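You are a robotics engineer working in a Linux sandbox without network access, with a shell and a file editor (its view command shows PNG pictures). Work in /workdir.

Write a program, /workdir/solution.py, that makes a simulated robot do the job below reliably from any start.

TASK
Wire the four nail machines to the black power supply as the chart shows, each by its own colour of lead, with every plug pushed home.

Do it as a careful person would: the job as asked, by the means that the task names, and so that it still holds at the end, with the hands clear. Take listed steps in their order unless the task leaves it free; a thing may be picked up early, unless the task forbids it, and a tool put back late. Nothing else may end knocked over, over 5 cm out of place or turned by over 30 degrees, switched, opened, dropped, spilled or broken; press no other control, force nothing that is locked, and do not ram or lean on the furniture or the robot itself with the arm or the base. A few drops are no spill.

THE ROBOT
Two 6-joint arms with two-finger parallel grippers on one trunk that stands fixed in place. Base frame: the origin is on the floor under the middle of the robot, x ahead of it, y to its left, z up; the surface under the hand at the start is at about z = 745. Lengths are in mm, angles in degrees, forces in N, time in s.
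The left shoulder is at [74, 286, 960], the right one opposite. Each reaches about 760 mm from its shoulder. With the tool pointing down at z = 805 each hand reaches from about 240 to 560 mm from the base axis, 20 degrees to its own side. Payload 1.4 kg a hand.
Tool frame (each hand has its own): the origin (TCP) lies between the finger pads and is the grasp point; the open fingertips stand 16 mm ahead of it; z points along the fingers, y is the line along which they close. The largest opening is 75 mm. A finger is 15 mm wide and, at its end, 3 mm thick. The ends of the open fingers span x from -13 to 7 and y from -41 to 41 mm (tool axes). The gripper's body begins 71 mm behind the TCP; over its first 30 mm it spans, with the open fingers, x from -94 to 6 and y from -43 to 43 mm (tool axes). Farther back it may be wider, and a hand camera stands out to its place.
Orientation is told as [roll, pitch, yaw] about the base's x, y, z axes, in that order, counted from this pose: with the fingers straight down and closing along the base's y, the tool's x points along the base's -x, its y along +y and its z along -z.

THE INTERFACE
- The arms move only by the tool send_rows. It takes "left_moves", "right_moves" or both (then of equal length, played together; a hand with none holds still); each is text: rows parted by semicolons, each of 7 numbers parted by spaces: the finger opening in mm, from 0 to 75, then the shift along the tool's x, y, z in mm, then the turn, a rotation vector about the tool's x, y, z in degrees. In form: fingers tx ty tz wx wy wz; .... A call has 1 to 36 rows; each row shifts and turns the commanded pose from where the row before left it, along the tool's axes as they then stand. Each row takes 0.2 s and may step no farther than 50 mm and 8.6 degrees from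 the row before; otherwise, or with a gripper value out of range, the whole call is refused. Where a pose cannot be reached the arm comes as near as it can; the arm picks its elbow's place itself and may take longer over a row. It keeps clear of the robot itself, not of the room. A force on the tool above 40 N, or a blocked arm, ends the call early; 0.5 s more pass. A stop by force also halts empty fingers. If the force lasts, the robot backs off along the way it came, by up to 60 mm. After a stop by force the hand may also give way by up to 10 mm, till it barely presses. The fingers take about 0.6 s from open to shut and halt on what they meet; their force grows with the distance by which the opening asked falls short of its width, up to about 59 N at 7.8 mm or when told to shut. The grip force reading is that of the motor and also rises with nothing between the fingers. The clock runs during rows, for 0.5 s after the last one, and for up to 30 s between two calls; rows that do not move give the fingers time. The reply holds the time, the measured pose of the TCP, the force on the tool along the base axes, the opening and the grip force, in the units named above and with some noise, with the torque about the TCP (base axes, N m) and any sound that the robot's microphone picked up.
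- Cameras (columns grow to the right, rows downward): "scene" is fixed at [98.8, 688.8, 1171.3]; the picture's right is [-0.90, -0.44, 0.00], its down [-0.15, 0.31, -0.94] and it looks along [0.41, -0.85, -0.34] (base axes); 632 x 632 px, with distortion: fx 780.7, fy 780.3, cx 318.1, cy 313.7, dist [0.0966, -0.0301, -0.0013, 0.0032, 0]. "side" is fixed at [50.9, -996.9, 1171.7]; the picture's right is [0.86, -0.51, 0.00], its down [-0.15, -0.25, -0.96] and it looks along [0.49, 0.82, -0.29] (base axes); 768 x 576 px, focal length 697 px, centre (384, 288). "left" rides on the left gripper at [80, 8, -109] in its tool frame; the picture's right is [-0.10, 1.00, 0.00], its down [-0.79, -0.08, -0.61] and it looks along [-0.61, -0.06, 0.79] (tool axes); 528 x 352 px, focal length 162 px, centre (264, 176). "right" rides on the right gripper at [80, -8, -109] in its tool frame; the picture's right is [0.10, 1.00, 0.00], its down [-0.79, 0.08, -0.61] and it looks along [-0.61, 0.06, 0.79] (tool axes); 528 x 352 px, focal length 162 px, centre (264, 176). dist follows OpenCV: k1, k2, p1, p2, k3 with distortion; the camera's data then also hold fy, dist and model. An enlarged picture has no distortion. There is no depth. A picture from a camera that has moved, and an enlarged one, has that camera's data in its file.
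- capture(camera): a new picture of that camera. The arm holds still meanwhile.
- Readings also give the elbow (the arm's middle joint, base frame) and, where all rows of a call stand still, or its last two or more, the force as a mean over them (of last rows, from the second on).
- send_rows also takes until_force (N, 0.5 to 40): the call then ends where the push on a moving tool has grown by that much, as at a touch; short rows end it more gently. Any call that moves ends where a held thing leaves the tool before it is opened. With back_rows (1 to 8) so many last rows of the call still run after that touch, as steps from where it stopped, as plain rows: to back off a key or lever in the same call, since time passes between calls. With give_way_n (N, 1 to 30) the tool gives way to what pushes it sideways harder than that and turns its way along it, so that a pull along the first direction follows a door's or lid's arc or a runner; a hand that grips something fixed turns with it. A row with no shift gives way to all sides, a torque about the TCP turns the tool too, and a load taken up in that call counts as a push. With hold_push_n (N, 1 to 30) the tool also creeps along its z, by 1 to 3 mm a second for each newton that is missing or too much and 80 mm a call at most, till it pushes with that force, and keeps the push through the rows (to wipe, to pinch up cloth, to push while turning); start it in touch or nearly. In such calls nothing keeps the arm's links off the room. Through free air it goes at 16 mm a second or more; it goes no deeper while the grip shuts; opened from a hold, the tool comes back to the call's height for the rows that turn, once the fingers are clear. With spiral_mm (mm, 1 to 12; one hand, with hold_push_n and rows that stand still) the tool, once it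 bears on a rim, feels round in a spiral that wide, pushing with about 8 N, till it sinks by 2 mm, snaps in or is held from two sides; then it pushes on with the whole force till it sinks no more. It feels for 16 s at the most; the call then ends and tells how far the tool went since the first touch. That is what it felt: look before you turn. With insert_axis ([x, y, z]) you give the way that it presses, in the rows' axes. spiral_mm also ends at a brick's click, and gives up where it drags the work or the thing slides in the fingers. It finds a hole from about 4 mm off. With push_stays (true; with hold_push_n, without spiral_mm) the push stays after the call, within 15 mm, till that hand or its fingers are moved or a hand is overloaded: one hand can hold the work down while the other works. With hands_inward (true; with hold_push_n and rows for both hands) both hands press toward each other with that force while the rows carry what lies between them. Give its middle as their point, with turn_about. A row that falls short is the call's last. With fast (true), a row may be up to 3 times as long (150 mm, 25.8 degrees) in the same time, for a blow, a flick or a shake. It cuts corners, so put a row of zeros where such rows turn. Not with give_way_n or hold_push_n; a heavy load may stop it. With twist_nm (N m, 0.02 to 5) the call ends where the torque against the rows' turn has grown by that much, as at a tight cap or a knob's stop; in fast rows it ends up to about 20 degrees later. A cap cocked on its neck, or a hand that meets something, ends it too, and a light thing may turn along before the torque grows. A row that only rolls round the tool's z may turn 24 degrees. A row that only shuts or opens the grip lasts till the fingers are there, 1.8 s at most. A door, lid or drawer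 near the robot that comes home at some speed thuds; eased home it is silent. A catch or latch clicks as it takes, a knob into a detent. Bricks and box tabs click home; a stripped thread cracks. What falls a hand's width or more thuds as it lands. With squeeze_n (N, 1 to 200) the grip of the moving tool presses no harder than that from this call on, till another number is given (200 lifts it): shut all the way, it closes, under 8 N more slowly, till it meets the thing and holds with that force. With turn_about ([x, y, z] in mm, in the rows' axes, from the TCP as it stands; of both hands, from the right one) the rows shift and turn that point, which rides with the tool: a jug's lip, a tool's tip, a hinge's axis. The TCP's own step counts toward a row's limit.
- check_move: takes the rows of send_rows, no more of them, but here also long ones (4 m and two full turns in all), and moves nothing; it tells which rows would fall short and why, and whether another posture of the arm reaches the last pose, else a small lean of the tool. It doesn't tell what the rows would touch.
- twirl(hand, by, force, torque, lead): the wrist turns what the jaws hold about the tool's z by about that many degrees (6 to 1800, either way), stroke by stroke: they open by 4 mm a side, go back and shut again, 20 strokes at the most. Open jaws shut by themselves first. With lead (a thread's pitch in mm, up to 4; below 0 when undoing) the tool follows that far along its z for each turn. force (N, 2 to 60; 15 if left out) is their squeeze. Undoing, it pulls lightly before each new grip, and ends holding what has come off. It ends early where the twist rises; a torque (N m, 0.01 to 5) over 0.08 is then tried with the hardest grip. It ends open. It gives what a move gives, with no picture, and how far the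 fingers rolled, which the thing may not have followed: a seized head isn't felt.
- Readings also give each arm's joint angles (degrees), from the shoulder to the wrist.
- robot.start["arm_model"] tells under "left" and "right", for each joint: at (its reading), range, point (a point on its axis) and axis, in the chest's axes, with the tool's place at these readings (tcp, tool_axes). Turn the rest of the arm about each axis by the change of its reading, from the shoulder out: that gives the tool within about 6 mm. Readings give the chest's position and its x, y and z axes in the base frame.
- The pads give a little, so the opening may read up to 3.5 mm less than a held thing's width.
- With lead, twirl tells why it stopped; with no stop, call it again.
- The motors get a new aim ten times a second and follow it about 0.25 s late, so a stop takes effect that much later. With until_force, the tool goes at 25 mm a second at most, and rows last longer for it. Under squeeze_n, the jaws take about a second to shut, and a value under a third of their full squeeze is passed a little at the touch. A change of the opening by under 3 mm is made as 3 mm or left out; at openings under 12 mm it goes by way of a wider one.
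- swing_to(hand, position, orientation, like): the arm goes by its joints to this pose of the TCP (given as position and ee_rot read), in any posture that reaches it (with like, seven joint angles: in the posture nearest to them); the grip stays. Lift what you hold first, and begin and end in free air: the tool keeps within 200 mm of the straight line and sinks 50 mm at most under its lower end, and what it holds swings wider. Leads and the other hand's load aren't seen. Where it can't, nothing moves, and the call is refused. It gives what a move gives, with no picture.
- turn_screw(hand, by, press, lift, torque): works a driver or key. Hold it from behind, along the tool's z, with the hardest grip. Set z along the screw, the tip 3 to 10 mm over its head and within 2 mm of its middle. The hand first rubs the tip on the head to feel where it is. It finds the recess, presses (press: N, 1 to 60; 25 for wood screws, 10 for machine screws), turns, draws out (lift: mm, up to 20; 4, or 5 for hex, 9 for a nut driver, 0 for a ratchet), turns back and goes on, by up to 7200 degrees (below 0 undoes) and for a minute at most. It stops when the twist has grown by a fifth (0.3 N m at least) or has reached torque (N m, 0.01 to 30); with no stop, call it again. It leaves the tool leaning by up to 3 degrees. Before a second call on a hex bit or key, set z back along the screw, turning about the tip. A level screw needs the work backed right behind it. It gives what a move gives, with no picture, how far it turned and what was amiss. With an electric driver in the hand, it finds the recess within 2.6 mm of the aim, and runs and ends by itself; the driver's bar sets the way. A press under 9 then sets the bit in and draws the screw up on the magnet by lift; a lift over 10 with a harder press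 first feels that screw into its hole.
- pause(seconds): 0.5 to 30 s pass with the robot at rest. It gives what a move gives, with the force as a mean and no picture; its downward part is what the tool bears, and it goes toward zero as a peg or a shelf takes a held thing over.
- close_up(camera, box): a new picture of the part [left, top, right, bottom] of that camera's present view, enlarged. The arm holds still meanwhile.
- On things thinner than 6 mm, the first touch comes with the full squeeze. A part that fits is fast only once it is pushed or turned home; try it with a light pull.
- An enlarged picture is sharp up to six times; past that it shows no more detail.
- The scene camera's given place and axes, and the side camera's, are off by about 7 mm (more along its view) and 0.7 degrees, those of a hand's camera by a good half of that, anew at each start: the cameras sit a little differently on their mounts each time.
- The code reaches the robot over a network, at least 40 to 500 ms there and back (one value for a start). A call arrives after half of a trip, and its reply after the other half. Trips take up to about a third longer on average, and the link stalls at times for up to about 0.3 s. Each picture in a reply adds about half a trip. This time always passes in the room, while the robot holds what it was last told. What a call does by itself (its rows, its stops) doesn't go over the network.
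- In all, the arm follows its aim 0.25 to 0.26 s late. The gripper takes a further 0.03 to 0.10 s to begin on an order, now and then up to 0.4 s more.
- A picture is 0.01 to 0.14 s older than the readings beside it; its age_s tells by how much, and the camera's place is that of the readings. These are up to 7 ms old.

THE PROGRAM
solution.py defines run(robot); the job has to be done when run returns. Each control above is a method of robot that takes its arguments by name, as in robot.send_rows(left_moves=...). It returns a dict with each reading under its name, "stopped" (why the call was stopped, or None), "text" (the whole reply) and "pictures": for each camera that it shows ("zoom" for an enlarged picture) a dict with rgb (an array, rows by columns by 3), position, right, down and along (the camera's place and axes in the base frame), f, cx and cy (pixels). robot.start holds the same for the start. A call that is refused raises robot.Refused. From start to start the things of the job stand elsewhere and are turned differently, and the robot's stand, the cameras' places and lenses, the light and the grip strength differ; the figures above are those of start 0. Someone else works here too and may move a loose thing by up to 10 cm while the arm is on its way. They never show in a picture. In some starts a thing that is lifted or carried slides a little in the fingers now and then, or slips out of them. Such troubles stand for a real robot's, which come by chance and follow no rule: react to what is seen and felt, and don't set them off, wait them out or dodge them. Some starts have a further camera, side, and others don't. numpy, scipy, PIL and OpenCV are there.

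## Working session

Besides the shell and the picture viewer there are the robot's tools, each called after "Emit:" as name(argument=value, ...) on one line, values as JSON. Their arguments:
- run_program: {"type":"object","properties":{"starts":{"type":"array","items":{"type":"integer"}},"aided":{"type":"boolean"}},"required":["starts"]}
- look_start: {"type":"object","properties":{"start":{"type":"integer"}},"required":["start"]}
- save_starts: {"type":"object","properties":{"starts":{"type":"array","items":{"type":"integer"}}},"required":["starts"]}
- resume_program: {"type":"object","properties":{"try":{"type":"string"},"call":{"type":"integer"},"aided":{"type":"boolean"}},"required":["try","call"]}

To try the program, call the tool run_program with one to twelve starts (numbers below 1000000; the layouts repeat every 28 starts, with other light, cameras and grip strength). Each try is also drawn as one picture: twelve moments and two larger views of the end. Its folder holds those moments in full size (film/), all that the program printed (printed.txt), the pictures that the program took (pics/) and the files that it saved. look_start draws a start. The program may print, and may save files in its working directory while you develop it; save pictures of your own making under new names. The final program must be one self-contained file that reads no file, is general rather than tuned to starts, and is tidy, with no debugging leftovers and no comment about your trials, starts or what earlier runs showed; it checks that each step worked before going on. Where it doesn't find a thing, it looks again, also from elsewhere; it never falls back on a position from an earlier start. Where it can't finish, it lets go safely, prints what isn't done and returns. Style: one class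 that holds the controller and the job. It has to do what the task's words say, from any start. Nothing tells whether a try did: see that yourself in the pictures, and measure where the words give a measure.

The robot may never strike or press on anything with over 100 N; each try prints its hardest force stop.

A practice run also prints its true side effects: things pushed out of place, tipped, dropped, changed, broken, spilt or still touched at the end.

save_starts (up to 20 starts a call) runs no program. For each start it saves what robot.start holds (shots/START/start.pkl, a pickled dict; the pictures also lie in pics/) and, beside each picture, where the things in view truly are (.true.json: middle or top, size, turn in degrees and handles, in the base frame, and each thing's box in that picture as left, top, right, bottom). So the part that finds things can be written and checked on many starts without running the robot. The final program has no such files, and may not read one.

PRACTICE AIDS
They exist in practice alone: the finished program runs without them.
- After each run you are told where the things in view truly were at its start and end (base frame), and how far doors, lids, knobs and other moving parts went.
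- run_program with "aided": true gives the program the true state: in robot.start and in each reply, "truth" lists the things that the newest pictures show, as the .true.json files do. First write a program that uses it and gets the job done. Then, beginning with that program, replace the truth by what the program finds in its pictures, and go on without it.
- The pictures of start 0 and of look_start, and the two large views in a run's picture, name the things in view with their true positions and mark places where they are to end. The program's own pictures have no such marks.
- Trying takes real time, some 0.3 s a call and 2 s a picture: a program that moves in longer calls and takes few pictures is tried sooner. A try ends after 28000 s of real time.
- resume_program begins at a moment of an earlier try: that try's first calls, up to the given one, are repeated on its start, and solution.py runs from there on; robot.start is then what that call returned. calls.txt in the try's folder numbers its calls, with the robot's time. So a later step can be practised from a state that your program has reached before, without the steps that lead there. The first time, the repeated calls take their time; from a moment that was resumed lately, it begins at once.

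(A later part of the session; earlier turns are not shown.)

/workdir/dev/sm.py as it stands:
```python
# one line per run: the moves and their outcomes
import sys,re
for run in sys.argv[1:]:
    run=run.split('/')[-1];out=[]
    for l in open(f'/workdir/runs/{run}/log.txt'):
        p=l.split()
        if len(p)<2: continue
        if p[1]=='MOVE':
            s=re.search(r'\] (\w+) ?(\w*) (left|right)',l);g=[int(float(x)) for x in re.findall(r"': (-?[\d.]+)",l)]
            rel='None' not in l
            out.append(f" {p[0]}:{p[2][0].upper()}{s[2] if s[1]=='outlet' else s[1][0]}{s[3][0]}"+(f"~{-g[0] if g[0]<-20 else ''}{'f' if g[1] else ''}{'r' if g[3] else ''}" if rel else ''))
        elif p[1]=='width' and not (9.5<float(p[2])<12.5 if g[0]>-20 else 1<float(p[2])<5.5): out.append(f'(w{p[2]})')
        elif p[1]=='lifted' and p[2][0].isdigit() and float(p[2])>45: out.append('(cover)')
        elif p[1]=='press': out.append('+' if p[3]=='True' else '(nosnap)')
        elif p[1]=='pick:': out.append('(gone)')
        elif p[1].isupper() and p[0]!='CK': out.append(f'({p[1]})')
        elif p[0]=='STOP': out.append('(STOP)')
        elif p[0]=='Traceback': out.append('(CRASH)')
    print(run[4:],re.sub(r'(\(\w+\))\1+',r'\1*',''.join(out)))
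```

Emit:
run_program(starts=[49,56,55,60,63,43,44,45,48,51,41,50], aided=true)

```text
start 49: the program ran to its end; ended at 1683 s after 1150 calls; force stops 0; side effects: brush cleaner tipped; blue lead is still touched; picture: runs/024_start49/film.png
truly, at the start (base frame, mm): red lead middle [358.0, -250.0, 747.0]; red plug middle [371.0, -80.0, 751.0], turned 165.0 degrees; red plug middle [415.0, -89.0, 751.0], turned -15.0 degrees; green lead middle [315.0, 246.0, 748.0]; green plug middle [332.0, 77.0, 751.0], turned 16.0 degrees; green plug middle [370.0, 87.0, 751.0], turned -161.0 degrees; yellow lead middle [390.0, 155.0, 748.0]; yellow plug middle [439.0, -7.0, 751.0], turned -157.0 degrees; yellow plug middle [480.0, 10.0, 751.0], turned 130.0 degrees; blue lead middle [476.0, -338.0, 747.0]; blue plug middle [413.0, -181.0, 751.0], turned -173.0 degrees; blue plug middle [453.0, -170.0, 751.0], turned 26.0 degrees; wax warmer middle [573.0, -285.0, 796.0], turned -88.0 degrees; dust fan middle [560.0, 104.0, 779.0], turned -88.0 degrees; brush cleaner middle [579.0, -435.0, 797.0], turned -88.0 degrees; nail drill middle [554.0, 254.0, 791.0], turned -88.0 degrees
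truly, at the end (base frame, mm): red lead middle [406.0, 33.0, 757.0]; red plug middle [496.0, 252.0, 779.0], turned -81.0 degrees; red plug middle [570.0, -154.0, 779.0], turned -67.0 degrees; green lead middle [409.0, -13.0, 760.0]; green plug middle [569.0, -112.0, 779.0], turned -93.0 degrees; green plug middle [501.0, 102.0, 779.0], turned -88.0 degrees; yellow lead middle [424.0, -100.0, 757.0]; yellow plug middle [514.0, -285.0, 778.0], turned -137.0 degrees; yellow plug middle [567.0, -70.0, 779.0], turned 92.0 degrees; blue lead middle [150.0, -117.0, 570.0]; blue plug middle [151.0, -111.0, 257.0], turned -25.0 degrees; blue plug middle [175.0, -140.0, 777.0], turned 87.0 degrees; brush cleaner middle [221.0, -156.0, 737.0], turned 170.0 degrees; gel polish bottle middle [398.0, -707.0, 780.0], turned -88.0 degrees; wax warmer middle [574.0, -284.0, 796.0], turned -89.0 degrees; nail drill middle [555.0, 254.0, 791.0], turned -88.0 degrees
Not done: the blue lead is not home in the outlet 1.

start 56: the program ran to its end; ended at 1942 s after 1287 calls; force stops 0; side effects: none; picture: runs/024_start56/film.png
truly, at the start (base frame, mm): red lead middle [440.0, -313.0, 747.0]; red plug middle [430.0, -143.0, 751.0], turned 176.0 degrees; red plug middle [475.0, -147.0, 751.0], turned 0.0 degrees; green lead middle [340.0, 187.0, 747.0]; green plug middle [332.0, 17.0, 751.0], turned 155.0 degrees; green plug middle [377.0, 21.0, 751.0], turned -179.0 degrees; yellow lead middle [377.0, 120.0, 748.0]; yellow plug middle [357.0, -49.0, 751.0], turned 2.0 degrees; yellow plug middle [402.0, -48.0, 751.0], turned 3.0 degrees; blue lead middle [325.0, -359.0, 747.0]; blue plug middle [343.0, -190.0, 751.0], turned -13.0 degrees; blue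 plug middle [387.0, -201.0, 751.0], turned -13.0 degrees; wax warmer middle [573.0, -285.0, 796.0], turned -88.0 degrees; dust fan middle [560.0, 104.0, 779.0], turned -88.0 degrees; nail drill middle [554.0, 254.0, 791.0], turned -88.0 degrees; brush cleaner middle [579.0, -435.0, 797.0], turned -88.0 degrees
truly, at the end (base frame, mm): red lead middle [406.0, 19.0, 759.0]; red plug middle [495.0, 252.0, 779.0], turned -81.0 degrees; red plug middle [569.0, -153.0, 779.0], turned 3.0 degrees; green lead middle [386.0, -53.0, 757.0]; green plug middle [567.0, -112.0, 779.0], turned 97.0 degrees; green plug middle [501.0, 103.0, 779.0], turned -128.0 degrees; yellow lead middle [427.0, -161.0, 765.0]; yellow plug middle [515.0, -288.0, 779.0], turned 92.0 degrees; yellow plug middle [566.0, -70.0, 779.0], turned 101.0 degrees; blue lead middle [415.0, -232.0, 760.0]; blue plug middle [565.0, -28.0, 779.0], turned -87.0 degrees; blue plug middle [520.0, -437.0, 778.0], turned -81.0 degrees; brush cleaner middle [580.0, -435.0, 797.0], turned -88.0 degrees; wax warmer middle [574.0, -286.0, 796.0], turned -88.0 degrees; gel polish bottle middle [398.0, -707.0, 780.0], turned -88.0 degrees; nail drill middle [555.0, 254.0, 791.0], turned -88.0 degrees

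start 55: the program ran to its end; ended at 2644 s after 1761 calls; force stops 0; side effects: none; picture: runs/024_start55/film.png
truly, at the start (base frame, mm): red lead middle [434.0, -354.0, 748.0]; red plug middle [427.0, -183.0, 751.0], turned 147.0 degrees; red plug middle [465.0, -206.0, 751.0], turned -29.0 degrees; green lead middle [417.0, 30.0, 748.0]; green plug middle [327.0, -111.0, 751.0], turned -20.0 degrees; green plug middle [368.0, -136.0, 751.0], turned 141.0 degrees; yellow lead middle [375.0, 111.0, 748.0]; yellow plug middle [410.0, -29.0, 755.0], turned 171.0 degrees; yellow plug middle [464.0, -55.0, 751.0], turned 9.0 degrees; blue lead middle [400.0, -480.0, 747.0]; blue plug middle [340.0, -320.0, 751.0], turned -173.0 degrees; blue plug middle [384.0, -310.0, 751.0], turned 25.0 degrees; wax warmer middle [573.0, -356.0, 796.0], turned -88.0 degrees; dust fan middle [560.0, 33.0, 779.0], turned -88.0 degrees; brush cleaner middle [579.0, -506.0, 797.0], turned -88.0 degrees; nail drill middle [555.0, 183.0, 791.0], turned -88.0 degrees
truly, at the end (base frame, mm): red lead middle [407.0, -45.0, 758.0]; red plug middle [496.0, 181.0, 779.0], turned -36.0 degrees; red plug middle [570.0, -225.0, 779.0], turned -33.0 degrees; green lead middle [291.0, -76.0, 632.0]; green plug middle [268.0, -89.0, 350.0], turned -99.0 degrees; green plug middle [425.0, -7.0, 778.0], turned 151.0 degrees; yellow lead middle [418.0, -177.0, 762.0]; yellow plug middle [515.0, -358.0, 779.0], turned -90.0 degrees; yellow plug middle [567.0, -142.0, 779.0], turned -89.0 degrees; blue lead middle [415.0, -297.0, 756.0]; blue plug middle [565.0, -100.0, 779.0], turned -84.0 degrees; blue plug middle [520.0, -508.0, 779.0], turned -85.0 degrees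; wax warmer middle [574.0, -356.0, 796.0], turned -88.0 degrees; brush cleaner middle [579.0, -506.0, 797.0], turned -88.0 degrees; nail drill middle [555.0, 183.0, 791.0], turned -88.0 degrees; gel polish bottle middle [398.0, -778.0, 780.0], turned -88.0 degrees
Not done: the green lead is not home in the outlet 3.

start 60: the program ran to its end; ended at 2605 s after 1824 calls; force stops 1, the hardest at 40 N; side effects: none; picture: runs/024_start60/film.png
truly, at the start (base frame, mm): red lead middle [379.0, -214.0, 747.0]; red plug middle [423.0, -48.0, 751.0], turned 159.0 degrees; red plug middle [463.0, -68.0, 751.0], turned -7.0 degrees; green lead middle [298.0, 158.0, 746.0]; green plug middle [335.0, -8.0, 751.0], turned -160.0 degrees; green plug middle [377.0, 8.0, 751.0], turned -160.0 degrees; yellow lead middle [414.0, 284.0, 747.0]; yellow plug middle [418.0, 114.0, 751.0], turned 14.0 degrees; yellow plug middle [462.0, 121.0, 751.0], turned -178.0 degrees; blue lead middle [325.0, -304.0, 748.0]; blue plug middle [352.0, -136.0, 751.0], turned -17.0 degrees; blue plug middle [396.0, -150.0, 751.0], turned -19.0 degrees; wax warmer middle [573.0, -215.0, 796.0], turned -88.0 degrees; dust fan middle [560.0, 175.0, 779.0], turned -88.0 degrees; brush cleaner middle [579.0, -365.0, 797.0], turned -88.0 degrees; nail drill middle [554.0, 325.0, 791.0], turned -88.0 degrees
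truly, at the end (base frame, mm): red lead middle [407.0, 99.0, 772.0]; red plug middle [496.0, 323.0, 779.0], turned -81.0 degrees; red plug middle [570.0, -82.0, 779.0], turned -6.0 degrees; green lead middle [288.0, 93.0, 604.0]; green plug middle [278.0, 88.0, 304.0], turned -139.0 degrees; green plug middle [376.0, 117.0, 778.0], turned -99.0 degrees; yellow lead middle [384.0, -89.0, 755.0]; yellow plug middle [513.0, -217.0, 779.0], turned -96.0 degrees; yellow plug middle [567.0, 1.0, 779.0], turned -153.0 degrees; blue lead middle [414.0, -154.0, 758.0]; blue plug middle [566.0, 43.0, 779.0], turned -82.0 degrees; blue plug middle [519.0, -366.0, 779.0], turned -81.0 degrees; gel polish bottle middle [398.0, -636.0, 780.0], turned -88.0 degrees; nail drill middle [555.0, 325.0, 791.0], turned -88.0 degrees; gel polish bottle middle [463.0, -634.0, 780.0], turned -88.0 degrees; brush cleaner middle [578.0, -364.0, 797.0], turned -88.0 degrees
Not done: the green lead is not home in the outlet 3.

start 63: the program ran to its end; ended at 1911 s after 1103 calls; force stops 0; side effects: none; picture: runs/024_start63/film.png
truly, at the start (base frame, mm): red lead middle [479.0, -263.0, 747.0]; red plug middle [423.0, -103.0, 751.0], turned -171.0 degrees; red plug middle [467.0, -94.0, 751.0], turned 16.0 degrees; green lead middle [382.0, 201.0, 747.0]; green plug middle [373.0, 51.0, 751.0], turned -23.0 degrees; green plug middle [413.0, 32.0, 751.0], turned 152.0 degrees; yellow lead middle [426.0, 271.0, 747.0]; yellow plug middle [433.0, 101.0, 751.0], turned 14.0 degrees; yellow plug middle [477.0, 109.0, 751.0], turned 179.0 degrees; blue lead middle [366.0, -357.0, 747.0]; blue plug middle [346.0, -189.0, 751.0], turned 176.0 degrees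; blue plug middle [390.0, -189.0, 751.0], turned 8.0 degrees; wax warmer middle [573.0, -215.0, 796.0], turned -88.0 degrees; nail drill middle [554.0, 325.0, 791.0], turned -88.0 degrees; brush cleaner middle [579.0, -365.0, 797.0], turned -88.0 degrees
truly, at the end (base frame, mm): red lead middle [410.0, 106.0, 760.0]; red plug middle [496.0, 322.0, 779.0], turned -79.0 degrees; red plug middle [570.0, -82.0, 779.0], turned -19.0 degrees; green lead middle [388.0, 10.0, 760.0]; green plug middle [569.0, -40.0, 779.0], turned 154.0 degrees; green plug middle [500.0, 173.0, 779.0], turned -122.0 degrees; yellow lead middle [349.0, -33.0, 730.0]; yellow plug middle [258.0, -47.0, 524.0], turned -58.0 degrees; yellow plug middle [567.0, 1.0, 779.0], turned -63.0 degrees; blue lead middle [418.0, -165.0, 762.0]; blue plug middle [566.0, 43.0, 779.0], turned -87.0 degrees; blue plug middle [520.0, -366.0, 779.0], turned 14.0 degrees; gel polish bottle middle [398.0, -636.0, 780.0], turned -88.0 degrees; gel polish bottle middle [463.0, -634.0, 780.0], turned -88.0 degrees; nail drill middle [555.0, 325.0, 791.0], turned -88.0 degrees; brush cleaner middle [579.0, -364.0, 797.0], turned -88.0 degrees
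Not done: the yellow lead is not home in the wax warmer.

start 43: the program ran to its end; ended at 1636 s after 1172 calls; force stops 0; side effects: none; picture: runs/024_start43/film.png
truly, at the start (base frame, mm): red lead middle [366.0, -197.0, 747.0]; red plug middle [299.0, -40.0, 751.0], turned -168.0 degrees; red plug middle [342.0, -31.0, 751.0], turned 16.0 degrees; green lead middle [345.0, 203.0, 747.0]; green plug middle [256.0, 58.0, 751.0], turned -14.0 degrees; green plug middle [297.0, 40.0, 751.0], turned 154.0 degrees; yellow lead middle [282.0, 254.0, 749.0]; yellow plug middle [354.0, 99.0, 751.0], turned 27.0 degrees; yellow plug middle [382.0, 122.0, 751.0], turned -141.0 degrees; blue lead middle [354.0, -268.0, 749.0]; blue plug middle [366.0, -114.0, 751.0], turned -168.0 degrees; blue plug middle [409.0, -104.0, 751.0], turned 17.0 degrees; wax warmer middle [503.0, -215.0, 796.0], turned -88.0 degrees; dust fan middle [489.0, 175.0, 779.0], turned -88.0 degrees; brush cleaner middle [508.0, -365.0, 797.0], turned -88.0 degrees; nail drill middle [484.0, 325.0, 791.0], turned -88.0 degrees
truly, at the end (base frame, mm): red lead middle [335.0, 99.0, 757.0]; red plug middle [422.0, 323.0, 779.0], turned 93.0 degrees; red plug middle [500.0, -83.0, 779.0], turned -58.0 degrees; green lead middle [327.0, 109.0, 756.0]; green plug middle [497.0, -41.0, 778.0], turned -147.0 degrees; green plug middle [429.0, 173.0, 779.0], turned -77.0 degrees; yellow lead middle [331.0, -80.0, 757.0]; yellow plug middle [496.0, 0.0, 779.0], turned -111.0 degrees; yellow plug middle [444.0, -216.0, 779.0], turned -88.0 degrees; blue lead middle [378.0, -158.0, 760.0]; blue plug middle [494.0, 42.0, 779.0], turned 100.0 degrees; blue plug middle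 [447.0, -367.0, 779.0], turned -90.0 degrees; nail drill middle [482.0, 325.0, 791.0], turned -88.0 degrees; gel polish bottle middle [327.0, -636.0, 780.0], turned -88.0 degrees; brush cleaner middle [507.0, -365.0, 797.0], turned -88.0 degrees; gel polish bottle middle [392.0, -634.0, 780.0], turned -88.0 degrees

start 44: the program ran to its end; ended at 1701 s after 1184 calls; force stops 0; side effects: none; picture: runs/024_start44/film.png
truly, at the start (base frame, mm): red lead middle [431.0, -312.0, 747.0]; red plug middle [353.0, -161.0, 751.0], turned -160.0 degrees; red plug middle [395.0, -145.0, 751.0], turned 33.0 degrees; green lead middle [378.0, 121.0, 749.0]; green plug middle [288.0, -25.0, 751.0], turned 154.0 degrees; green plug middle [332.0, -42.0, 751.0], turned 160.0 degrees; yellow lead middle [416.0, 152.0, 749.0]; yellow plug middle [409.0, -19.0, 751.0], turned 177.0 degrees; yellow plug middle [456.0, -11.0, 751.0], turned -178.0 degrees; blue lead middle [352.0, -411.0, 747.0]; blue plug middle [314.0, -245.0, 751.0], turned 179.0 degrees; blue plug middle [359.0, -241.0, 751.0], turned 15.0 degrees; wax warmer middle [538.0, -321.0, 796.0], turned -88.0 degrees; dust fan middle [524.0, 69.0, 779.0], turned -88.0 degrees; nail drill middle [519.0, 219.0, 791.0], turned -88.0 degrees; brush cleaner middle [543.0, -471.0, 797.0], turned -88.0 degrees
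truly, at the end (base frame, mm): red lead middle [375.0, -22.0, 761.0]; red plug middle [460.0, 217.0, 779.0], turned -88.0 degrees; red plug middle [533.0, -188.0, 779.0], turned -68.0 degrees; green lead middle [344.0, -70.0, 756.0]; green plug middle [533.0, -146.0, 779.0], turned 96.0 degrees; green plug middle [466.0, 66.0, 779.0], turned -92.0 degrees; yellow lead middle [379.0, -182.0, 761.0]; yellow plug middle [532.0, -104.0, 779.0], turned 95.0 degrees; yellow plug middle [479.0, -323.0, 779.0], turned -89.0 degrees; blue lead middle [379.0, -263.0, 756.0]; blue plug middle [530.0, -62.0, 779.0], turned -85.0 degrees; blue plug middle [485.0, -473.0, 779.0], turned 25.0 degrees; brush cleaner middle [544.0, -471.0, 797.0], turned -88.0 degrees; wax warmer middle [538.0, -321.0, 796.0], turned -88.0 degrees; nail drill middle [519.0, 219.0, 791.0], turned -88.0 degrees; gel polish bottle middle [363.0, -742.0, 780.0], turned -88.0 degrees

start 45: the program ran to its end; ended at 1048 s after 843 calls; force stops 0; side effects: none; picture: runs/024_start45/film.png
truly, at the start (base frame, mm): red lead middle [419.0, -260.0, 747.0]; red plug middle [380.0, -95.0, 751.0], turned -177.0 degrees; red plug middle [424.0, -90.0, 751.0], turned 10.0 degrees; green lead middle [259.0, 297.0, 746.0]; green plug middle [299.0, 131.0, 751.0], turned -159.0 degrees; green plug middle [338.0, 148.0, 751.0], turned -162.0 degrees; yellow lead middle [383.0, 156.0, 747.0]; yellow plug middle [321.0, -2.0, 751.0], turned -9.0 degrees; yellow plug middle [365.0, -13.0, 751.0], turned 158.0 degrees; blue lead middle [260.0, -287.0, 731.0]; blue plug middle [291.0, -121.0, 751.0], turned -25.0 degrees; blue plug middle [333.0, -140.0, 751.0], turned -24.0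 degrees; wax warmer middle [538.0, -250.0, 796.0], turned -88.0 degrees; dust fan middle [524.0, 140.0, 779.0], turned -88.0 degrees; nail drill middle [519.0, 290.0, 791.0], turned -88.0 degrees; brush cleaner middle [543.0, -400.0, 797.0], turned -88.0 degrees
truly, at the end (base frame, mm): red lead middle [370.0, 56.0, 762.0]; red plug middle [460.0, 288.0, 779.0], turned -90.0 degrees; red plug middle [534.0, -117.0, 779.0], turned -31.0 degrees; green lead middle [342.0, 9.0, 755.0]; green plug middle [533.0, -75.0, 779.0], turned -102.0 degrees; green plug middle [463.0, 139.0, 779.0], turned -94.0 degrees; yellow lead middle [352.0, -114.0, 757.0]; yellow plug middle [479.0, -252.0, 779.0], turned 104.0 degrees; yellow plug middle [532.0, -33.0, 779.0], turned -101.0 degrees; blue lead middle [378.0, -182.0, 758.0]; blue plug middle [530.0, 9.0, 779.0], turned -88.0 degrees; blue plug middle [485.0, -402.0, 779.0], turned -89.0 degrees; brush cleaner middle [544.0, -400.0, 797.0], turned -88.0 degrees; nail drill middle [520.0, 290.0, 791.0], turned -88.0 degrees; gel polish bottle middle [363.0, -671.0, 780.0], turned -88.0 degrees; gel polish bottle middle [428.0, -669.0, 780.0], turned -88.0 degrees

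start 48: the program ran to its end; ended at 1592 s after 1255 calls; force stops 0; side effects: none; picture: runs/024_start48/film.png
truly, at the start (base frame, mm): red lead middle [407.0, -270.0, 747.0]; red plug middle [403.0, -108.0, 751.0], turned -172.0 degrees; red plug middle [447.0, -102.0, 751.0], turned 10.0 degrees; green lead middle [248.0, 133.0, 747.0]; green plug middle [269.0, -36.0, 751.0], turned 178.0 degrees; green plug middle [312.0, -24.0, 751.0], turned -165.0 degrees; yellow lead middle [388.0, 231.0, 747.0]; yellow plug middle [363.0, 75.0, 751.0], turned -18.0 degrees; yellow plug middle [405.0, 59.0, 751.0], turned 155.0 degrees; blue lead middle [263.0, -317.0, 747.0]; blue plug middle [273.0, -147.0, 751.0], turned 165.0 degrees; blue plug middle [317.0, -155.0, 751.0], turned -5.0 degrees; wax warmer middle [503.0, -215.0, 796.0], turned -88.0 degrees; dust fan middle [489.0, 175.0, 779.0], turned -88.0 degrees; brush cleaner middle [508.0, -365.0, 797.0], turned -88.0 degrees; nail drill middle [484.0, 325.0, 791.0], turned -88.0 degrees
truly, at the end (base frame, mm): red lead middle [357.0, 91.0, 772.0]; red plug middle [499.0, -84.0, 779.0], turned 80.0 degrees; red plug middle [424.0, 323.0, 779.0], turned -88.0 degrees; green lead middle [308.0, 33.0, 757.0]; green plug middle [498.0, -42.0, 779.0], turned -94.0 degrees; green plug middle [428.0, 173.0, 779.0], turned -106.0 degrees; yellow lead middle [334.0, -72.0, 756.0]; yellow plug middle [496.0, 0.0, 779.0], turned -103.0 degrees; yellow plug middle [444.0, -216.0, 779.0], turned 94.0 degrees; blue lead middle [340.0, -155.0, 758.0]; blue plug middle [494.0, 42.0, 779.0], turned -86.0 degrees; blue plug middle [448.0, -365.0, 779.0], turned -40.0 degrees; nail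 drill middle [485.0, 325.0, 791.0], turned -88.0 degrees; gel polish bottle middle [327.0, -636.0, 780.0], turned -88.0 degrees; gel polish bottle middle [392.0, -634.0, 780.0], turned -88.0 degrees; brush cleaner middle [507.0, -364.0, 797.0], turned -88.0 degrees

start 51: the program ran to its end; ended at 1971 s after 1456 calls; force stops 0; side effects: none; picture: runs/024_start51/film.png
truly, at the start (base frame, mm): red lead middle [364.0, -230.0, 748.0]; red plug middle [339.0, -59.0, 751.0], turned 170.0 degrees; red plug middle [383.0, -65.0, 751.0], turned -6.0 degrees; green lead middle [340.0, 186.0, 748.0]; green plug middle [270.0, 33.0, 751.0], turned -13.0 degrees; green plug middle [311.0, 16.0, 751.0], turned 163.0 degrees; yellow lead middle [276.0, 220.0, 748.0]; yellow plug middle [342.0, 67.0, 752.0], turned 17.0 degrees; yellow plug middle [383.0, 84.0, 752.0], turned -21.0 degrees; blue lead middle [338.0, -292.0, 747.0]; blue plug middle [278.0, -133.0, 751.0], turned -173.0 degrees; blue plug middle [322.0, -123.0, 751.0], turned 18.0 degrees; dust fan middle [489.0, 175.0, 779.0], turned -88.0 degrees; wax warmer middle [503.0, -215.0, 796.0], turned -88.0 degrees; nail drill middle [484.0, 325.0, 791.0], turned -88.0 degrees; brush cleaner middle [508.0, -365.0, 797.0], turned -88.0 degrees
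truly, at the end (base frame, mm): red lead middle [378.0, 81.0, 769.0]; red plug middle [424.0, 323.0, 779.0], turned -49.0 degrees; red plug middle [499.0, -82.0, 779.0], turned -45.0 degrees; green lead middle [354.0, 44.0, 759.0]; green plug middle [498.0, -40.0, 778.0], turned 114.0 degrees; green plug middle [431.0, 172.0, 779.0], turned -87.0 degrees; yellow lead middle [399.0, 21.0, 769.0]; yellow plug middle [429.0, -171.0, 779.0], turned 63.0 degrees; yellow plug middle [497.0, 2.0, 779.0], turned -88.0 degrees; blue lead middle [352.0, -134.0, 759.0]; blue plug middle [494.0, 44.0, 779.0], turned -43.0 degrees; blue plug middle [445.0, -367.0, 779.0], turned -68.0 degrees; nail drill middle [484.0, 326.0, 791.0], turned -88.0 degrees; gel polish bottle middle [327.0, -636.0, 780.0], turned -88.0 degrees; brush cleaner middle [505.0, -365.0, 797.0], turned -88.0 degrees; gel polish bottle middle [392.0, -634.0, 780.0], turned -88.0 degrees

start 41: the program ran to its end; ended at 1324 s after 837 calls; force stops 0; side effects: none; picture: runs/024_start41/film.png
truly, at the start (base frame, mm): red lead middle [361.0, -247.0, 747.0]; red plug middle [378.0, -77.0, 751.0], turned 168.0 degrees; red plug middle [421.0, -90.0, 751.0], turned -6.0 degrees; green lead middle [329.0, 281.0, 747.0]; green plug middle [301.0, 113.0, 751.0], turned 139.0 degrees; green plug middle [345.0, 112.0, 751.0], turned 177.0 degrees; yellow lead middle [418.0, 181.0, 747.0]; yellow plug middle [409.0, 19.0, 751.0], turned -6.0 degrees; yellow plug middle [454.0, 12.0, 751.0], turned 168.0 degrees; blue lead middle [325.0, -396.0, 748.0]; blue plug middle [306.0, -236.0, 751.0], turned 169.0 degrees; blue plug middle [355.0, -221.0, 751.0], turned 172.0 degrees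; wax warmer middle [538.0, -250.0, 796.0], turned -88.0 degrees; brush cleaner middle [543.0, -400.0, 797.0], turned -88.0 degrees; nail drill middle [519.0, 289.0, 791.0], turned -88.0 degrees; power supply middle [656.0, -51.0, 779.0], turned -88.0 degrees
truly, at the end (base frame, mm): red lead middle [399.0, 33.0, 764.0]; red plug middle [460.0, 287.0, 779.0], turned -87.0 degrees; red plug middle [535.0, -119.0, 779.0], turned -55.0 degrees; green lead middle [342.0, 11.0, 756.0]; green plug middle [533.0, -76.0, 778.0], turned 105.0 degrees; green plug middle [465.0, 138.0, 779.0], turned -130.0 degrees; yellow lead middle [389.0, 64.0, 760.0]; yellow plug middle [532.0, -34.0, 779.0], turned -117.0 degrees; yellow plug middle [508.0, 22.0, 758.0], turned -55.0 degrees; blue lead middle [404.0, -153.0, 760.0]; blue plug middle [531.0, 8.0, 779.0], turned -88.0 degrees; blue plug middle [485.0, -402.0, 779.0], turned -89.0 degrees; brush cleaner middle [544.0, -400.0, 797.0], turned -88.0 degrees; gel polish bottle middle [363.0, -672.0, 780.0], turned -88.0 degrees; wax warmer middle [538.0, -250.0, 796.0], turned -88.0 degrees; gel polish bottle middle [428.0, -669.0, 780.0], turned -88.0 degrees
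Not done: the yellow lead is not home in the wax warmer.

start 50: the program ran to its end; ended at 1363 s after 1074 calls; force stops 0; side effects: none; picture: runs/024_start50/film.png
truly, at the start (base frame, mm): red lead middle [387.0, -230.0, 747.0]; red plug middle [334.0, -69.0, 751.0], turned -172.0 degrees; red plug middle [378.0, -60.0, 751.0], turned 15.0 degrees; green lead middle [251.0, 255.0, 748.0]; green plug middle [264.0, 83.0, 751.0], turned -168.0 degrees; green plug middle [306.0, 97.0, 751.0], turned -164.0 degrees; yellow lead middle [324.0, 239.0, 748.0]; yellow plug middle [363.0, 81.0, 751.0], turned 11.0 degrees; yellow plug middle [409.0, 84.0, 751.0], turned 28.0 degrees; blue lead middle [213.0, -302.0, 717.0]; blue plug middle [252.0, -144.0, 752.0], turned -29.0 degrees; blue plug middle [293.0, -166.0, 751.0], turned -29.0 degrees; dust fan middle [489.0, 175.0, 779.0], turned -88.0 degrees; wax warmer middle [503.0, -215.0, 796.0], turned -88.0 degrees; nail drill middle [484.0, 325.0, 791.0], turned -88.0 degrees; brush cleaner middle [508.0, -365.0, 797.0], turned -88.0 degrees
truly, at the end (base frame, mm): red lead middle [336.0, 92.0, 758.0]; red plug middle [424.0, 323.0, 779.0], turned -38.0 degrees; red plug middle [500.0, -82.0, 779.0], turned -9.0 degrees; green lead middle [342.0, 8.0, 760.0]; green plug middle [498.0, -41.0, 778.0], turned -114.0 degrees; green plug middle [427.0, 174.0, 779.0], turned 95.0 degrees; yellow lead middle [363.0, -22.0, 758.0]; yellow plug middle [444.0, -215.0, 779.0], turned 91.0 degrees; yellow plug middle [497.0, 1.0, 779.0], turned -91.0 degrees; blue lead middle [343.0, -158.0, 759.0]; blue plug middle [495.0, 43.0, 779.0], turned -128.0 degrees; blue plug middle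 [448.0, -366.0, 779.0], turned -89.0 degrees; brush cleaner middle [508.0, -365.0, 797.0], turned -88.0 degrees; gel polish bottle middle [327.0, -636.0, 780.0], turned -88.0 degrees; nail drill middle [483.0, 325.0, 791.0], turned -88.0 degrees; gel polish bottle middle [392.0, -634.0, 780.0], turned -88.0 degrees
```

```bash
cd /workdir && export OMP_NUM_THREADS=1 OPENBLAS_NUM_THREADS=1 && python3 dev/sm.py runs/024_* | cut -c1-620; python3 dev/home.py runs/024_* | tr -d "'" | sed 's/{bb.*moved/moved/' | cut -c1-100
```

```text
start41  93:Gdl(SLID)+ 143:R4r(SLID)(DROPPED)(AGAIN)(SHIFTED) 210:Bbr(SLID)(DROPPED)(AGAIN) 268:Bbr(DROPPED)(AGAIN) 333:R4r(SLID)+ 382:Bbr+ 433:G3l+ 508:Y2l~(gone) 522:Y2l(SLID)+ 573:B1r(SLID)+ 638:Ywl~65r 684:Rnr~100 738:Rnl(SLID)+
start43  90:Gdl+(SHIFTED) 149:Bbr~ 194:Bbr~(DROPPED) 237:R4r+ 292:Bbr(SHORT)*(AGAIN) 379:Bbr~ 421:G3l+ 483:Rnr~ 527:Rnl(DROPPED)(AGAIN) 582:Rnl(SLID)+ 652:Bbr~(DROPPED) 690:Ywl(w19.4) 723:Bbr~ 763:Bbr+ 817:Y2r~80 874:Y2l+ 930:B1r~ 973:B1r(SLID)+ 1038:Ywl~ 1079:Ywl+
start44  90:Gdl(DROPPED)(nosnap)(AGAIN) 184:Bbr+(SHIFTED) 241:R4r~ 280:R4r+ 332:Gdl~80 381:Gdl(DROPPED)(AGAIN) 451:Gdl+ 505:B1r+ 562:Y2l~r 607:Y2l+ 664:G3l(SLID)+ 734:Ywl~65 788:Ywr(AGAIN) 869:Rnr~100(DROPPED) 916:Ywr~100 973:Ywr(SLID)+ 1033:Rnl(gone) 1046:Rnl(gone) 1060:Rnr~ 1102:Rnl+
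start45  90:R4r(SLID)+(SHIFTED) 145:Y2l+ 201:Bbr+ 264:Gdl(SLID)+ 318:G3l(SLID)+ 377:B1r+ 443:Ywl~ 483:Ywr(DROPPED) 517:Ywr(DROPPED)(AGAIN) 576:Ywr+ 633:Rnr~50 682:Rnl(SHORT)(AGAIN) 772:Rnl(SLID)+
start48  90:Gdl+(SHIFTED) 155:Bbr+ 206:G3l~ 250:G3l+ 310:Y2l~r 355:Y2l+ 421:Ywl~ 469:Ywr(SLID)(DROPPED)(AGAIN) 529:Ywl(DROPPED)(nosnap)(AGAIN) 624:B1r+ 687:Ywl~80(DROPPED) 739:Ywl+ 812:R4r+ 866:Rnr~r(w18.5) 893:Rnr~50r(w5.9) 922:Rnr~50r(w6.3) 954:Rnr~50(w5.9) 985:Rnr~50r 1033:Rnl~80 1081:Rnr~65 1133:Rnl(cover) 1174:Rnl+
start49  90:Bbr+(HUNG) 205:R4r+ 260:Gdl+ 310:Rnr~ 349:Rnl+ 416:Ywl~ 457:Ywr(SLID)+ 524:Y2r~r 568:Y2l(SLID)+ 624:G3l~50 677:G3r+ 748:B1r~65f(STRAIN) 809:B1r~65f(STRAIN) 865:B1r(gone) 879:B1r(gone) 893:B1r~50(w14.0) 917:B1r~65(w14.0) 942:B1l~80 955:B1r~100(STRAIN)* 1016:B1r(gone) 1038:B1r(gone) 1060:B1l(gone) 1083:B1r(gone) 1106:B1r~65
start50  90:R4r(DROPPED)(AGAIN) 160:R4r+(SHIFTED) 210:Gdl(DROPPED)(AGAIN) 276:Bbr+ 341:Gdr~fr 359:Gdl~50 401:Gdl(DROPPED)(nosnap)(AGAIN) 479:Gdl~50 522:Gdl(SLID)+ 575:G3l+ 632:Rnr~ 673:Rnl+ 736:Ywl+ 803:Y2l~r 848:Y2l+ 908:B1r~50r 958:B1l(SLID)(nosnap)*+
start51  90:Gdl(DROPPED)(AGAIN) 154:R4r(DROPPED)(AGAIN) 225:R4r(DROPPED)(AGAIN) 291:Bbr(nosnap)+(SHIFTED) 368:Gdl(SHORT)*(AGAIN) 441:R4r+ 492:Gdl~50 539:Gdr+ 595:Y2r(gone) 609:G3l+ 666:B1r+ 723:Y2r~50(w5.6) 754:Rnr~50 804:Rnl+ 875:Y2l(cover) 912:Ywl~65 968:Ywl~50 1019:Ywl 1037:Ywl 1055:Ywl~50 1101:Ywl(gone) 1115:Ywl(gone) 1129:Ywl~50 1176:Ywl+ 1232:Y2l~50(cover) 1272:Y2l(gone) 1286:Y2r~145(STRAIN) 1323:Y2r~80(STRAIN) 1380:Y2l(SLID)+
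start55  93:Gdl+(HUNG) 206:R4r+ 264:Bbr~ 305:Bbr+ 361:Y2l~80(w11.2) 389:B1r(SLID)+ 454:Y2l~65(STRAIN) 507:Rnr~50 554:Rnl+ 618:Y2r+ 675:Ywl~65(w5.5) 714:Ywr~80 768:Ywr+ 833:G3l~(gone) 856:G3r~65 912:G3l~65(STRAIN)* 976:G3r~145(STRAIN) 1039:G3r(gone) 1053:G3r~65(w13.7) 1072:G3r(gone) 1086:G3r~50(STRAIN)* 1147:G3r(gone) 1169:G3r(gone) 1191:G3r(gone) 1204:G3r(gone) 1218:G3r(gone) 1232:G3r(gone) 1246:G3r(gone) 1260:G3l~50(STRAIN) 1301:G3r(gone) 1324:G3l~(gone) 1347:G3l~50(STRAIN)* 1392:G3r(gone) 1405:G3r(gone) 1419:G3r(gone) 1433:G3r(gone) 1447:G3l~(gone) 1460:G3r(gone) 1473:G3l~(gone) 1486:G3r(gone) 1499:G3l~(gone) 1
start56  90:Gdl+ 142:Bbr(SLID)(nosnap)*(MEND)+ 270:R4r+ 321:Y2l+(HUNG) 421:G3l(SLID)+ 483:Rnr~ 523:Rnl+ 588:B1r+ 658:Ywr~65(STRAIN) 699:Ywr~145(STRAIN) 765:Ywr~100(w14.6) 788:Ywr~80f(STRAIN) 832:Ywr~65f(STRAIN) 874:Ywl~100f 942:Ywr~65 1002:Ywr(gone) 1024:Ywr~65 1083:Ywr~65 1138:Ywr~120 1193:Ywr+
start60  90:Bbr(SLID)+ 163:Gdl+(HUNG) 253:R4r(SLID)(nosnap)+ 333:Y2l+ 385:Ywl~ 425:Ywr+ 488:Rnr~ 529:Rnl+ 595:B1r~65 645:B1r(SLID)(STOP)(SHORT)(nosnap)*+ 772:G3l~65f(STRAIN) 832:G3r~80 879:G3l~80(STRAIN) 913:G3l~100(STRAIN) 947:G3l~80(STRAIN) 982:G3l~80(STRAIN) 1017:G3l~100(STRAIN) 1051:G3l~145(STRAIN) 1084:G3l~80(STRAIN) 1118:G3l~100(STRAIN) 1153:G3l(gone) 1167:G3l~145(STRAIN) 1201:G3l~120(STRAIN) 1252:G3l(w19.1) 1275:G3l(w19.5) 1303:G3l(gone) 1317:G3l~(gone) 1331:G3l~(STRAIN)* 1366:G3l(gone) 1380:G3l(gone) 1394:G3l(gone) 1408:G3l~(gone) 1422:G3l~(gone) 1436:G3l~r(gone) 1450:G3l~r(gone) 1464:G3l(gone) 1478:G3l~(
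start63  90:Gdl+ 148:Bbr(SLID)+ 205:R4r+ 259:G3l+ 320:Y2l(SLID)+(w2.1)(HUNG) 425:Rnr~ 467:Rnl(SLID)+ 533:B1r+ 603:Ywr~145(STRAIN) 663:Ywr~65 719:Ywr~65 776:Ywl~145f(STRAIN) 840:Ywr~100 903:Ywl~65 962:Ywr~65f(STRAIN) 1024:Ywr(gone) 1046:Ywr~120(w0.0)
024_start41 moved {}
024_start43 moved {}
024_start44 moved {}
024_start45 moved {}
024_start48 moved {}
024_start49 moved {b: (458, 258)}
024_start50 moved {d: (4, 0)}
024_start51 moved {b: (3, 0), w: (27, -28)}
024_start55 moved {d: (87, -7)}
024_start56 moved {}
024_start60 moved {d: (134, 2)}
024_start63 moved {}
```

```bash
cd /workdir && wc -l src/*.py && cat build.sh && cat src/00_head.py
```

```text
  218 src/00_head.py
  258 src/10_arm.py
  342 src/20_survey.py
   91 src/25_chart.py
  135 src/30_plugs.py
  267 src/40_plan.py
  316 src/50_act.py
    3 src/90_end.py
 1630 total
#!/bin/bash
cd /workdir; if [ -z "$1" ]; then cat src/*.py > solution.py; else cat src/*.py dev/rec.py dev/$1.py > solution.py; fi; python3 -m py_compile solution.py
"""Wire the four nail machines to the power supply as the chart shows.

Lengths are in mm and poses are 4x4 matrices. The job is worked out in the bench
frame: the base frame, levelled and shifted so that the bench top is z = 0.
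"""
from contextlib import suppress
from itertools import compress, permutations, product
from types import SimpleNamespace as Record

import cv2
import numpy as np
from scipy import ndimage, sparse
from scipy.spatial.transform import Rotation

UP = np.array([0.0, 0.0, 1.0])
TOOL_DOWN = np.diag([-1.0, 1.0, -1.0])
JOINTS = [0, 1, 3, 4, 5, 6]  # the readings that belong to real joints
STIFFNESS = np.array([70e3, 70e3, 70e3, 9e3, 9e3, 9e3])  # of the joints, N mm a radian
MOUNT = (146, 416, 833, 893)  # the slab that carries the arms: its front, half its width, bottom and top
BENCH_GUESS = 745.0
APRON = 210.0  # a lead that is laid down farther than this from the machines may slide off the bench

# Paints: hue, its tolerance, least and greatest saturation.
LEADS = {"red": (358, 13, 0.5, 1.0), "green": (122, 28, 0.33, 1.0),
         "yellow": (47, 13, 0.52, 1.0), "blue": (223, 16, 0.42, 1.0)}
MACHINES = {"nail drill": (352, 20, 0.17, 0.5), "wax warmer": (282, 32, 0.15, 0.6),
            "brush cleaner": (172, 24, 0.2, 0.75)}
WHITE_MACHINE, SUPPLY = "dust fan", "power supply"

# A plug is measured from its shoulder, where the metal barrel leaves the body.
PLUG_RADIUS = 6.0
BARREL = 9.0
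BODY = ((0.0, 6.0), (-28.0, 6.0))  # (place along the axis, radius)
RELIEF = ((-28.0, 4.1), (-38.0, 2.8))
SOCKET_HEIGHT = 34.0
SOCKET_RADII = (3.2, 5.4, 8.8, 11.5)  # hole, gap, metal ring, surrounding face
# Blocks behind a socket: half their width, from and to which depth, height.
MACHINE_SIZE = ((55, 1, 110, 66), (45, 8, 85, 106))
OUTLET_SIZE = ((32, 1, 220, 66),)
PLUGGED_SIZE = ((6, -45, 0, 41),)

TILT = 35.0  # lean of the hand that keeps its body off the machines
OPENING = 22.0
FINGER_END = np.array([-0.5, 0.0, 16.0])  # the middle of the fingers' ends, in tool axes
BODY_HOLD = -13.0  # where along a plug the fingers' ends take it
# Grips: where along the lead, whether the hand faces against it, and its leans. Only the first can push a plug in.
PLUGGING = Record(hold=BODY_HOLD, flip=0, tilt=TILT, roll=0)
GRIPS = [PLUGGING] + [Record(hold=hold, flip=flip, tilt=tilt, roll=roll) for hold, flip, (tilt, roll) in product(
    (BODY_HOLD, -50, -65, -80, -100, -120, -145), (0, 180), ((5, 0), (25, 0), (8, 18), (8, -18)))]
SURE = 0.62  # the share of its outline from which on a plug is beyond doubt
STRAIN = 16.0  # the hand trails its command by more than this only where something holds it back
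FLEX = 0.33  # mm by which the arm bends for each newton without the motors reading it
# Balls (x, y, z, radius) in tool axes that cover the fingers, the gripper's body, the wrist and the camera.
HAND = np.array([(x, side * y, z, r) for side in (-1, 1) for x, y, z, r in (
    (3, 13, 13, 3), (-5, 13, 13, 3), (-22, 18, -8, 4), (-42, 24, -31, 5), (-78, 30, -53, 6), (0, 20, -25, 6),
    (0, 30, -55, 6), (-84, 34, -80, 11), (-44, 34, -80, 11), (-4, 34, -80, 11), (-44, 0, -125, 33),
    (-44, 0, -170, 42), (35, 4, -120, 9), (87, 6, -118, 20))], float)


def unit(v):
    return v / np.linalg.norm(v, axis=-1, keepdims=True)


def turn(vector):
    return cv2.Rodrigues(np.asarray(vector, float))[0]


def turn_of(matrix):
    return Rotation.from_matrix(matrix).as_rotvec()


def pose(rotation, position):
    result = np.eye(4)
    result[:3, :3], result[:3, 3] = rotation, position
    return result


def inverse(frame):
    return pose(frame[:3, :3].T, -frame[:3, :3].T @ frame[:3, 3])


def apply(frame, points):
    return points @ frame[:3, :3].T + frame[:3, 3]


def shifted(frame, shift):
    return pose(frame[:3, :3], frame[:3, 3] + shift)


def heading(yaw):
    return np.array([np.cos(np.radians(yaw)), np.sin(np.radians(yaw)), 0.0])


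def yaw_of(vector):
    return np.degrees(np.arctan2(vector[1], vector[0]))


def wrap(angle):
    return (angle + 180) % 360 - 180


def attitude(yaw, tilt, roll=0.0):
    """Tool axes that face yaw, the fingers leaning forward by tilt and sideways by roll."""
    yaw, tilt, roll = np.radians([yaw, tilt, roll])
    return turn([0, 0, yaw]) @ turn([roll, 0, 0]) @ turn([0, -tilt, 0]) @ TOOL_DOWN


def difference(goal, frame):
    """The shift and the rotation vector that lead from frame to goal."""
    return goal[:3, 3] - frame[:3, 3], turn_of(goal[:3, :3] @ frame[:3, :3].T)


def line(start, goal, step, angle=7.0):
    """Evenly spaced poses after start, up to goal."""
    shift, spin = difference(goal, start)
    count = int(np.ceil(max(1, np.linalg.norm(shift) / step, np.degrees(np.linalg.norm(spin)) / angle)))
    return [pose(turn(spin * k) @ start[:3, :3], start[:3, 3] + shift * k)
            for k in np.arange(1, count + 1) / count]


def hand_gap(*beyond):
    """The hand's distance from a block, from how far its balls lie beyond the block in each direction."""
    return np.min(np.linalg.norm(np.maximum(beyond, 0), axis=0) - HAND[:, 3])


def project(view, points):
    """Pixel (column, row) of points; what lies behind the camera falls far outside."""
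    local = (points - view.camera[:3, 3]) @ view.camera[:3, :3]
    return local[..., :2] / np.maximum(local[..., 2:], 1.0) * view.f + view.centre


def sight(view, pixels):
    """Directions of pixels in the camera's own axes."""
    flat = (np.asarray(pixels, float) - view.centre) / view.f
    return unit(np.concatenate([flat, np.ones_like(flat[..., :1])], axis=-1))


def sample(image, pixels):
    return cv2.remap(image, pixels.astype(np.float32), None, cv2.INTER_LINEAR)


def in_sight(view, pixels):
    """Which pixels lie in the picture and clear of the camera's own gripper."""
    x, y = np.moveaxis((pixels - view.centre) / view.f, -1, 0)
    hand = (y > -0.22) & (np.abs(x) < np.minimum(0.65 * (y + 0.3), 0.6) + view.opening / 280)
    return ~hand & (pixels >= 0).all(-1) & (pixels <= np.array(view.rgb.shape[1::-1]) - 1).all(-1)


def between_fingers(view, points):
    """Which points the camera sees through the gap between fingers that hold a plug."""
    eye, points = apply(inverse(view.tool), view.camera[:3, 3]), apply(inverse(view.tool), points)
    clear = True
    for normal, offset, half in (([1, 0, 0], 6.0, 6.8), ([1, 0, -0.87], -21.0, 5.3)):
        share = (offset - eye @ normal) / ((points - eye) @ normal)
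        clear = clear & (np.abs(eye[1] + share * (points[..., 1] - eye[1])) < half)
    return clear


def grid(origin, across, down, columns, rows):
    """Points of a plane, laid out like a picture."""
    return origin + np.multiply.outer(rows, down)[:, None] + np.multiply.outer(columns, across)[None]


def meeting(origins, directions):
    """The point nearest to a bundle of rays, or to each of several bundles."""
    normal = np.eye(3) * (1 + 1e-9) - directions[..., :, None] * directions[..., None, :]
    return np.linalg.solve(normal.sum(-3), (normal @ origins[..., None]).sum(-3))[..., 0]


def crossings(origins, rays, height, within):
    """Points near a height in which three or more rays meet, the best supported first."""
    origins, rays, places = np.reshape(origins, (-1, 3)), np.reshape(rays, (-1, 3)), []
    pairs = np.argwhere(np.triu(np.abs(rays @ rays.T) < 0.97))
    points = meeting(origins[pairs], rays[pairs])
    close = np.linalg.norm(np.cross(points - origins[pairs[:, 0]], rays[pairs[:, 0]]), axis=1) < 1.8
    points = points[close & (np.abs(points[:, 2] - height) < within)]
    support = np.linalg.norm(np.cross(points[:, None] - origins, rays), axis=2) < 1.8
    while len(support) and support.sum(1).max() >= 3:
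        best = support[support.sum(1).argmax()].copy()
        point = meeting(origins[best], rays[best])
        if (rays[best] @ rays[best].T).min() < 0.97:
            places.append(point)
        support &= ~best & (np.linalg.norm(np.cross(point - origins, rays), axis=1) > 5)
    return places


def hsv(rgb):
    return np.moveaxis(cv2.cvtColor(rgb.astype(np.float32) / 255, cv2.COLOR_RGB2HSV), -1, 0)


def painted(rgb, paint):
    """Where a picture shows a paint."""
    hue, tolerance, least, greatest = paint
    h, s, v = hsv(rgb)
    return (np.abs(wrap(h - hue)) < tolerance) & (s >= least) & (s <= greatest) & (s * v > 0.06)


def cabled(rgb, but=None):
    """Where a picture shows any lead, but for one colour."""
    masks = [painted(rgb, (hue, tolerance, 0.75 * least, 1.0))
             for colour, (hue, tolerance, least, _) in LEADS.items() if colour != but]
    return np.any(masks, axis=0).astype(np.float32)


def strength(rgb, paint):
    """How much of a paint each pixel holds; grey, white and black hold none."""
    h, s, v = hsv(rgb)
    return s * v * np.exp(-0.5 * (wrap(h - paint[0]) / paint[1]) ** 2) * np.minimum(1, s / (1.4 * paint[2])) ** 2


def summit(values, index):
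    """The place of a sampled peak, to a fraction of a sample."""
    if not 0 < index < len(values) - 1:
        return float(index)
    before, top, after = values[index - 1:index + 2]
    return index + 0.5 * (after - before) / max(2 * top - before - after, 1e-9)
```

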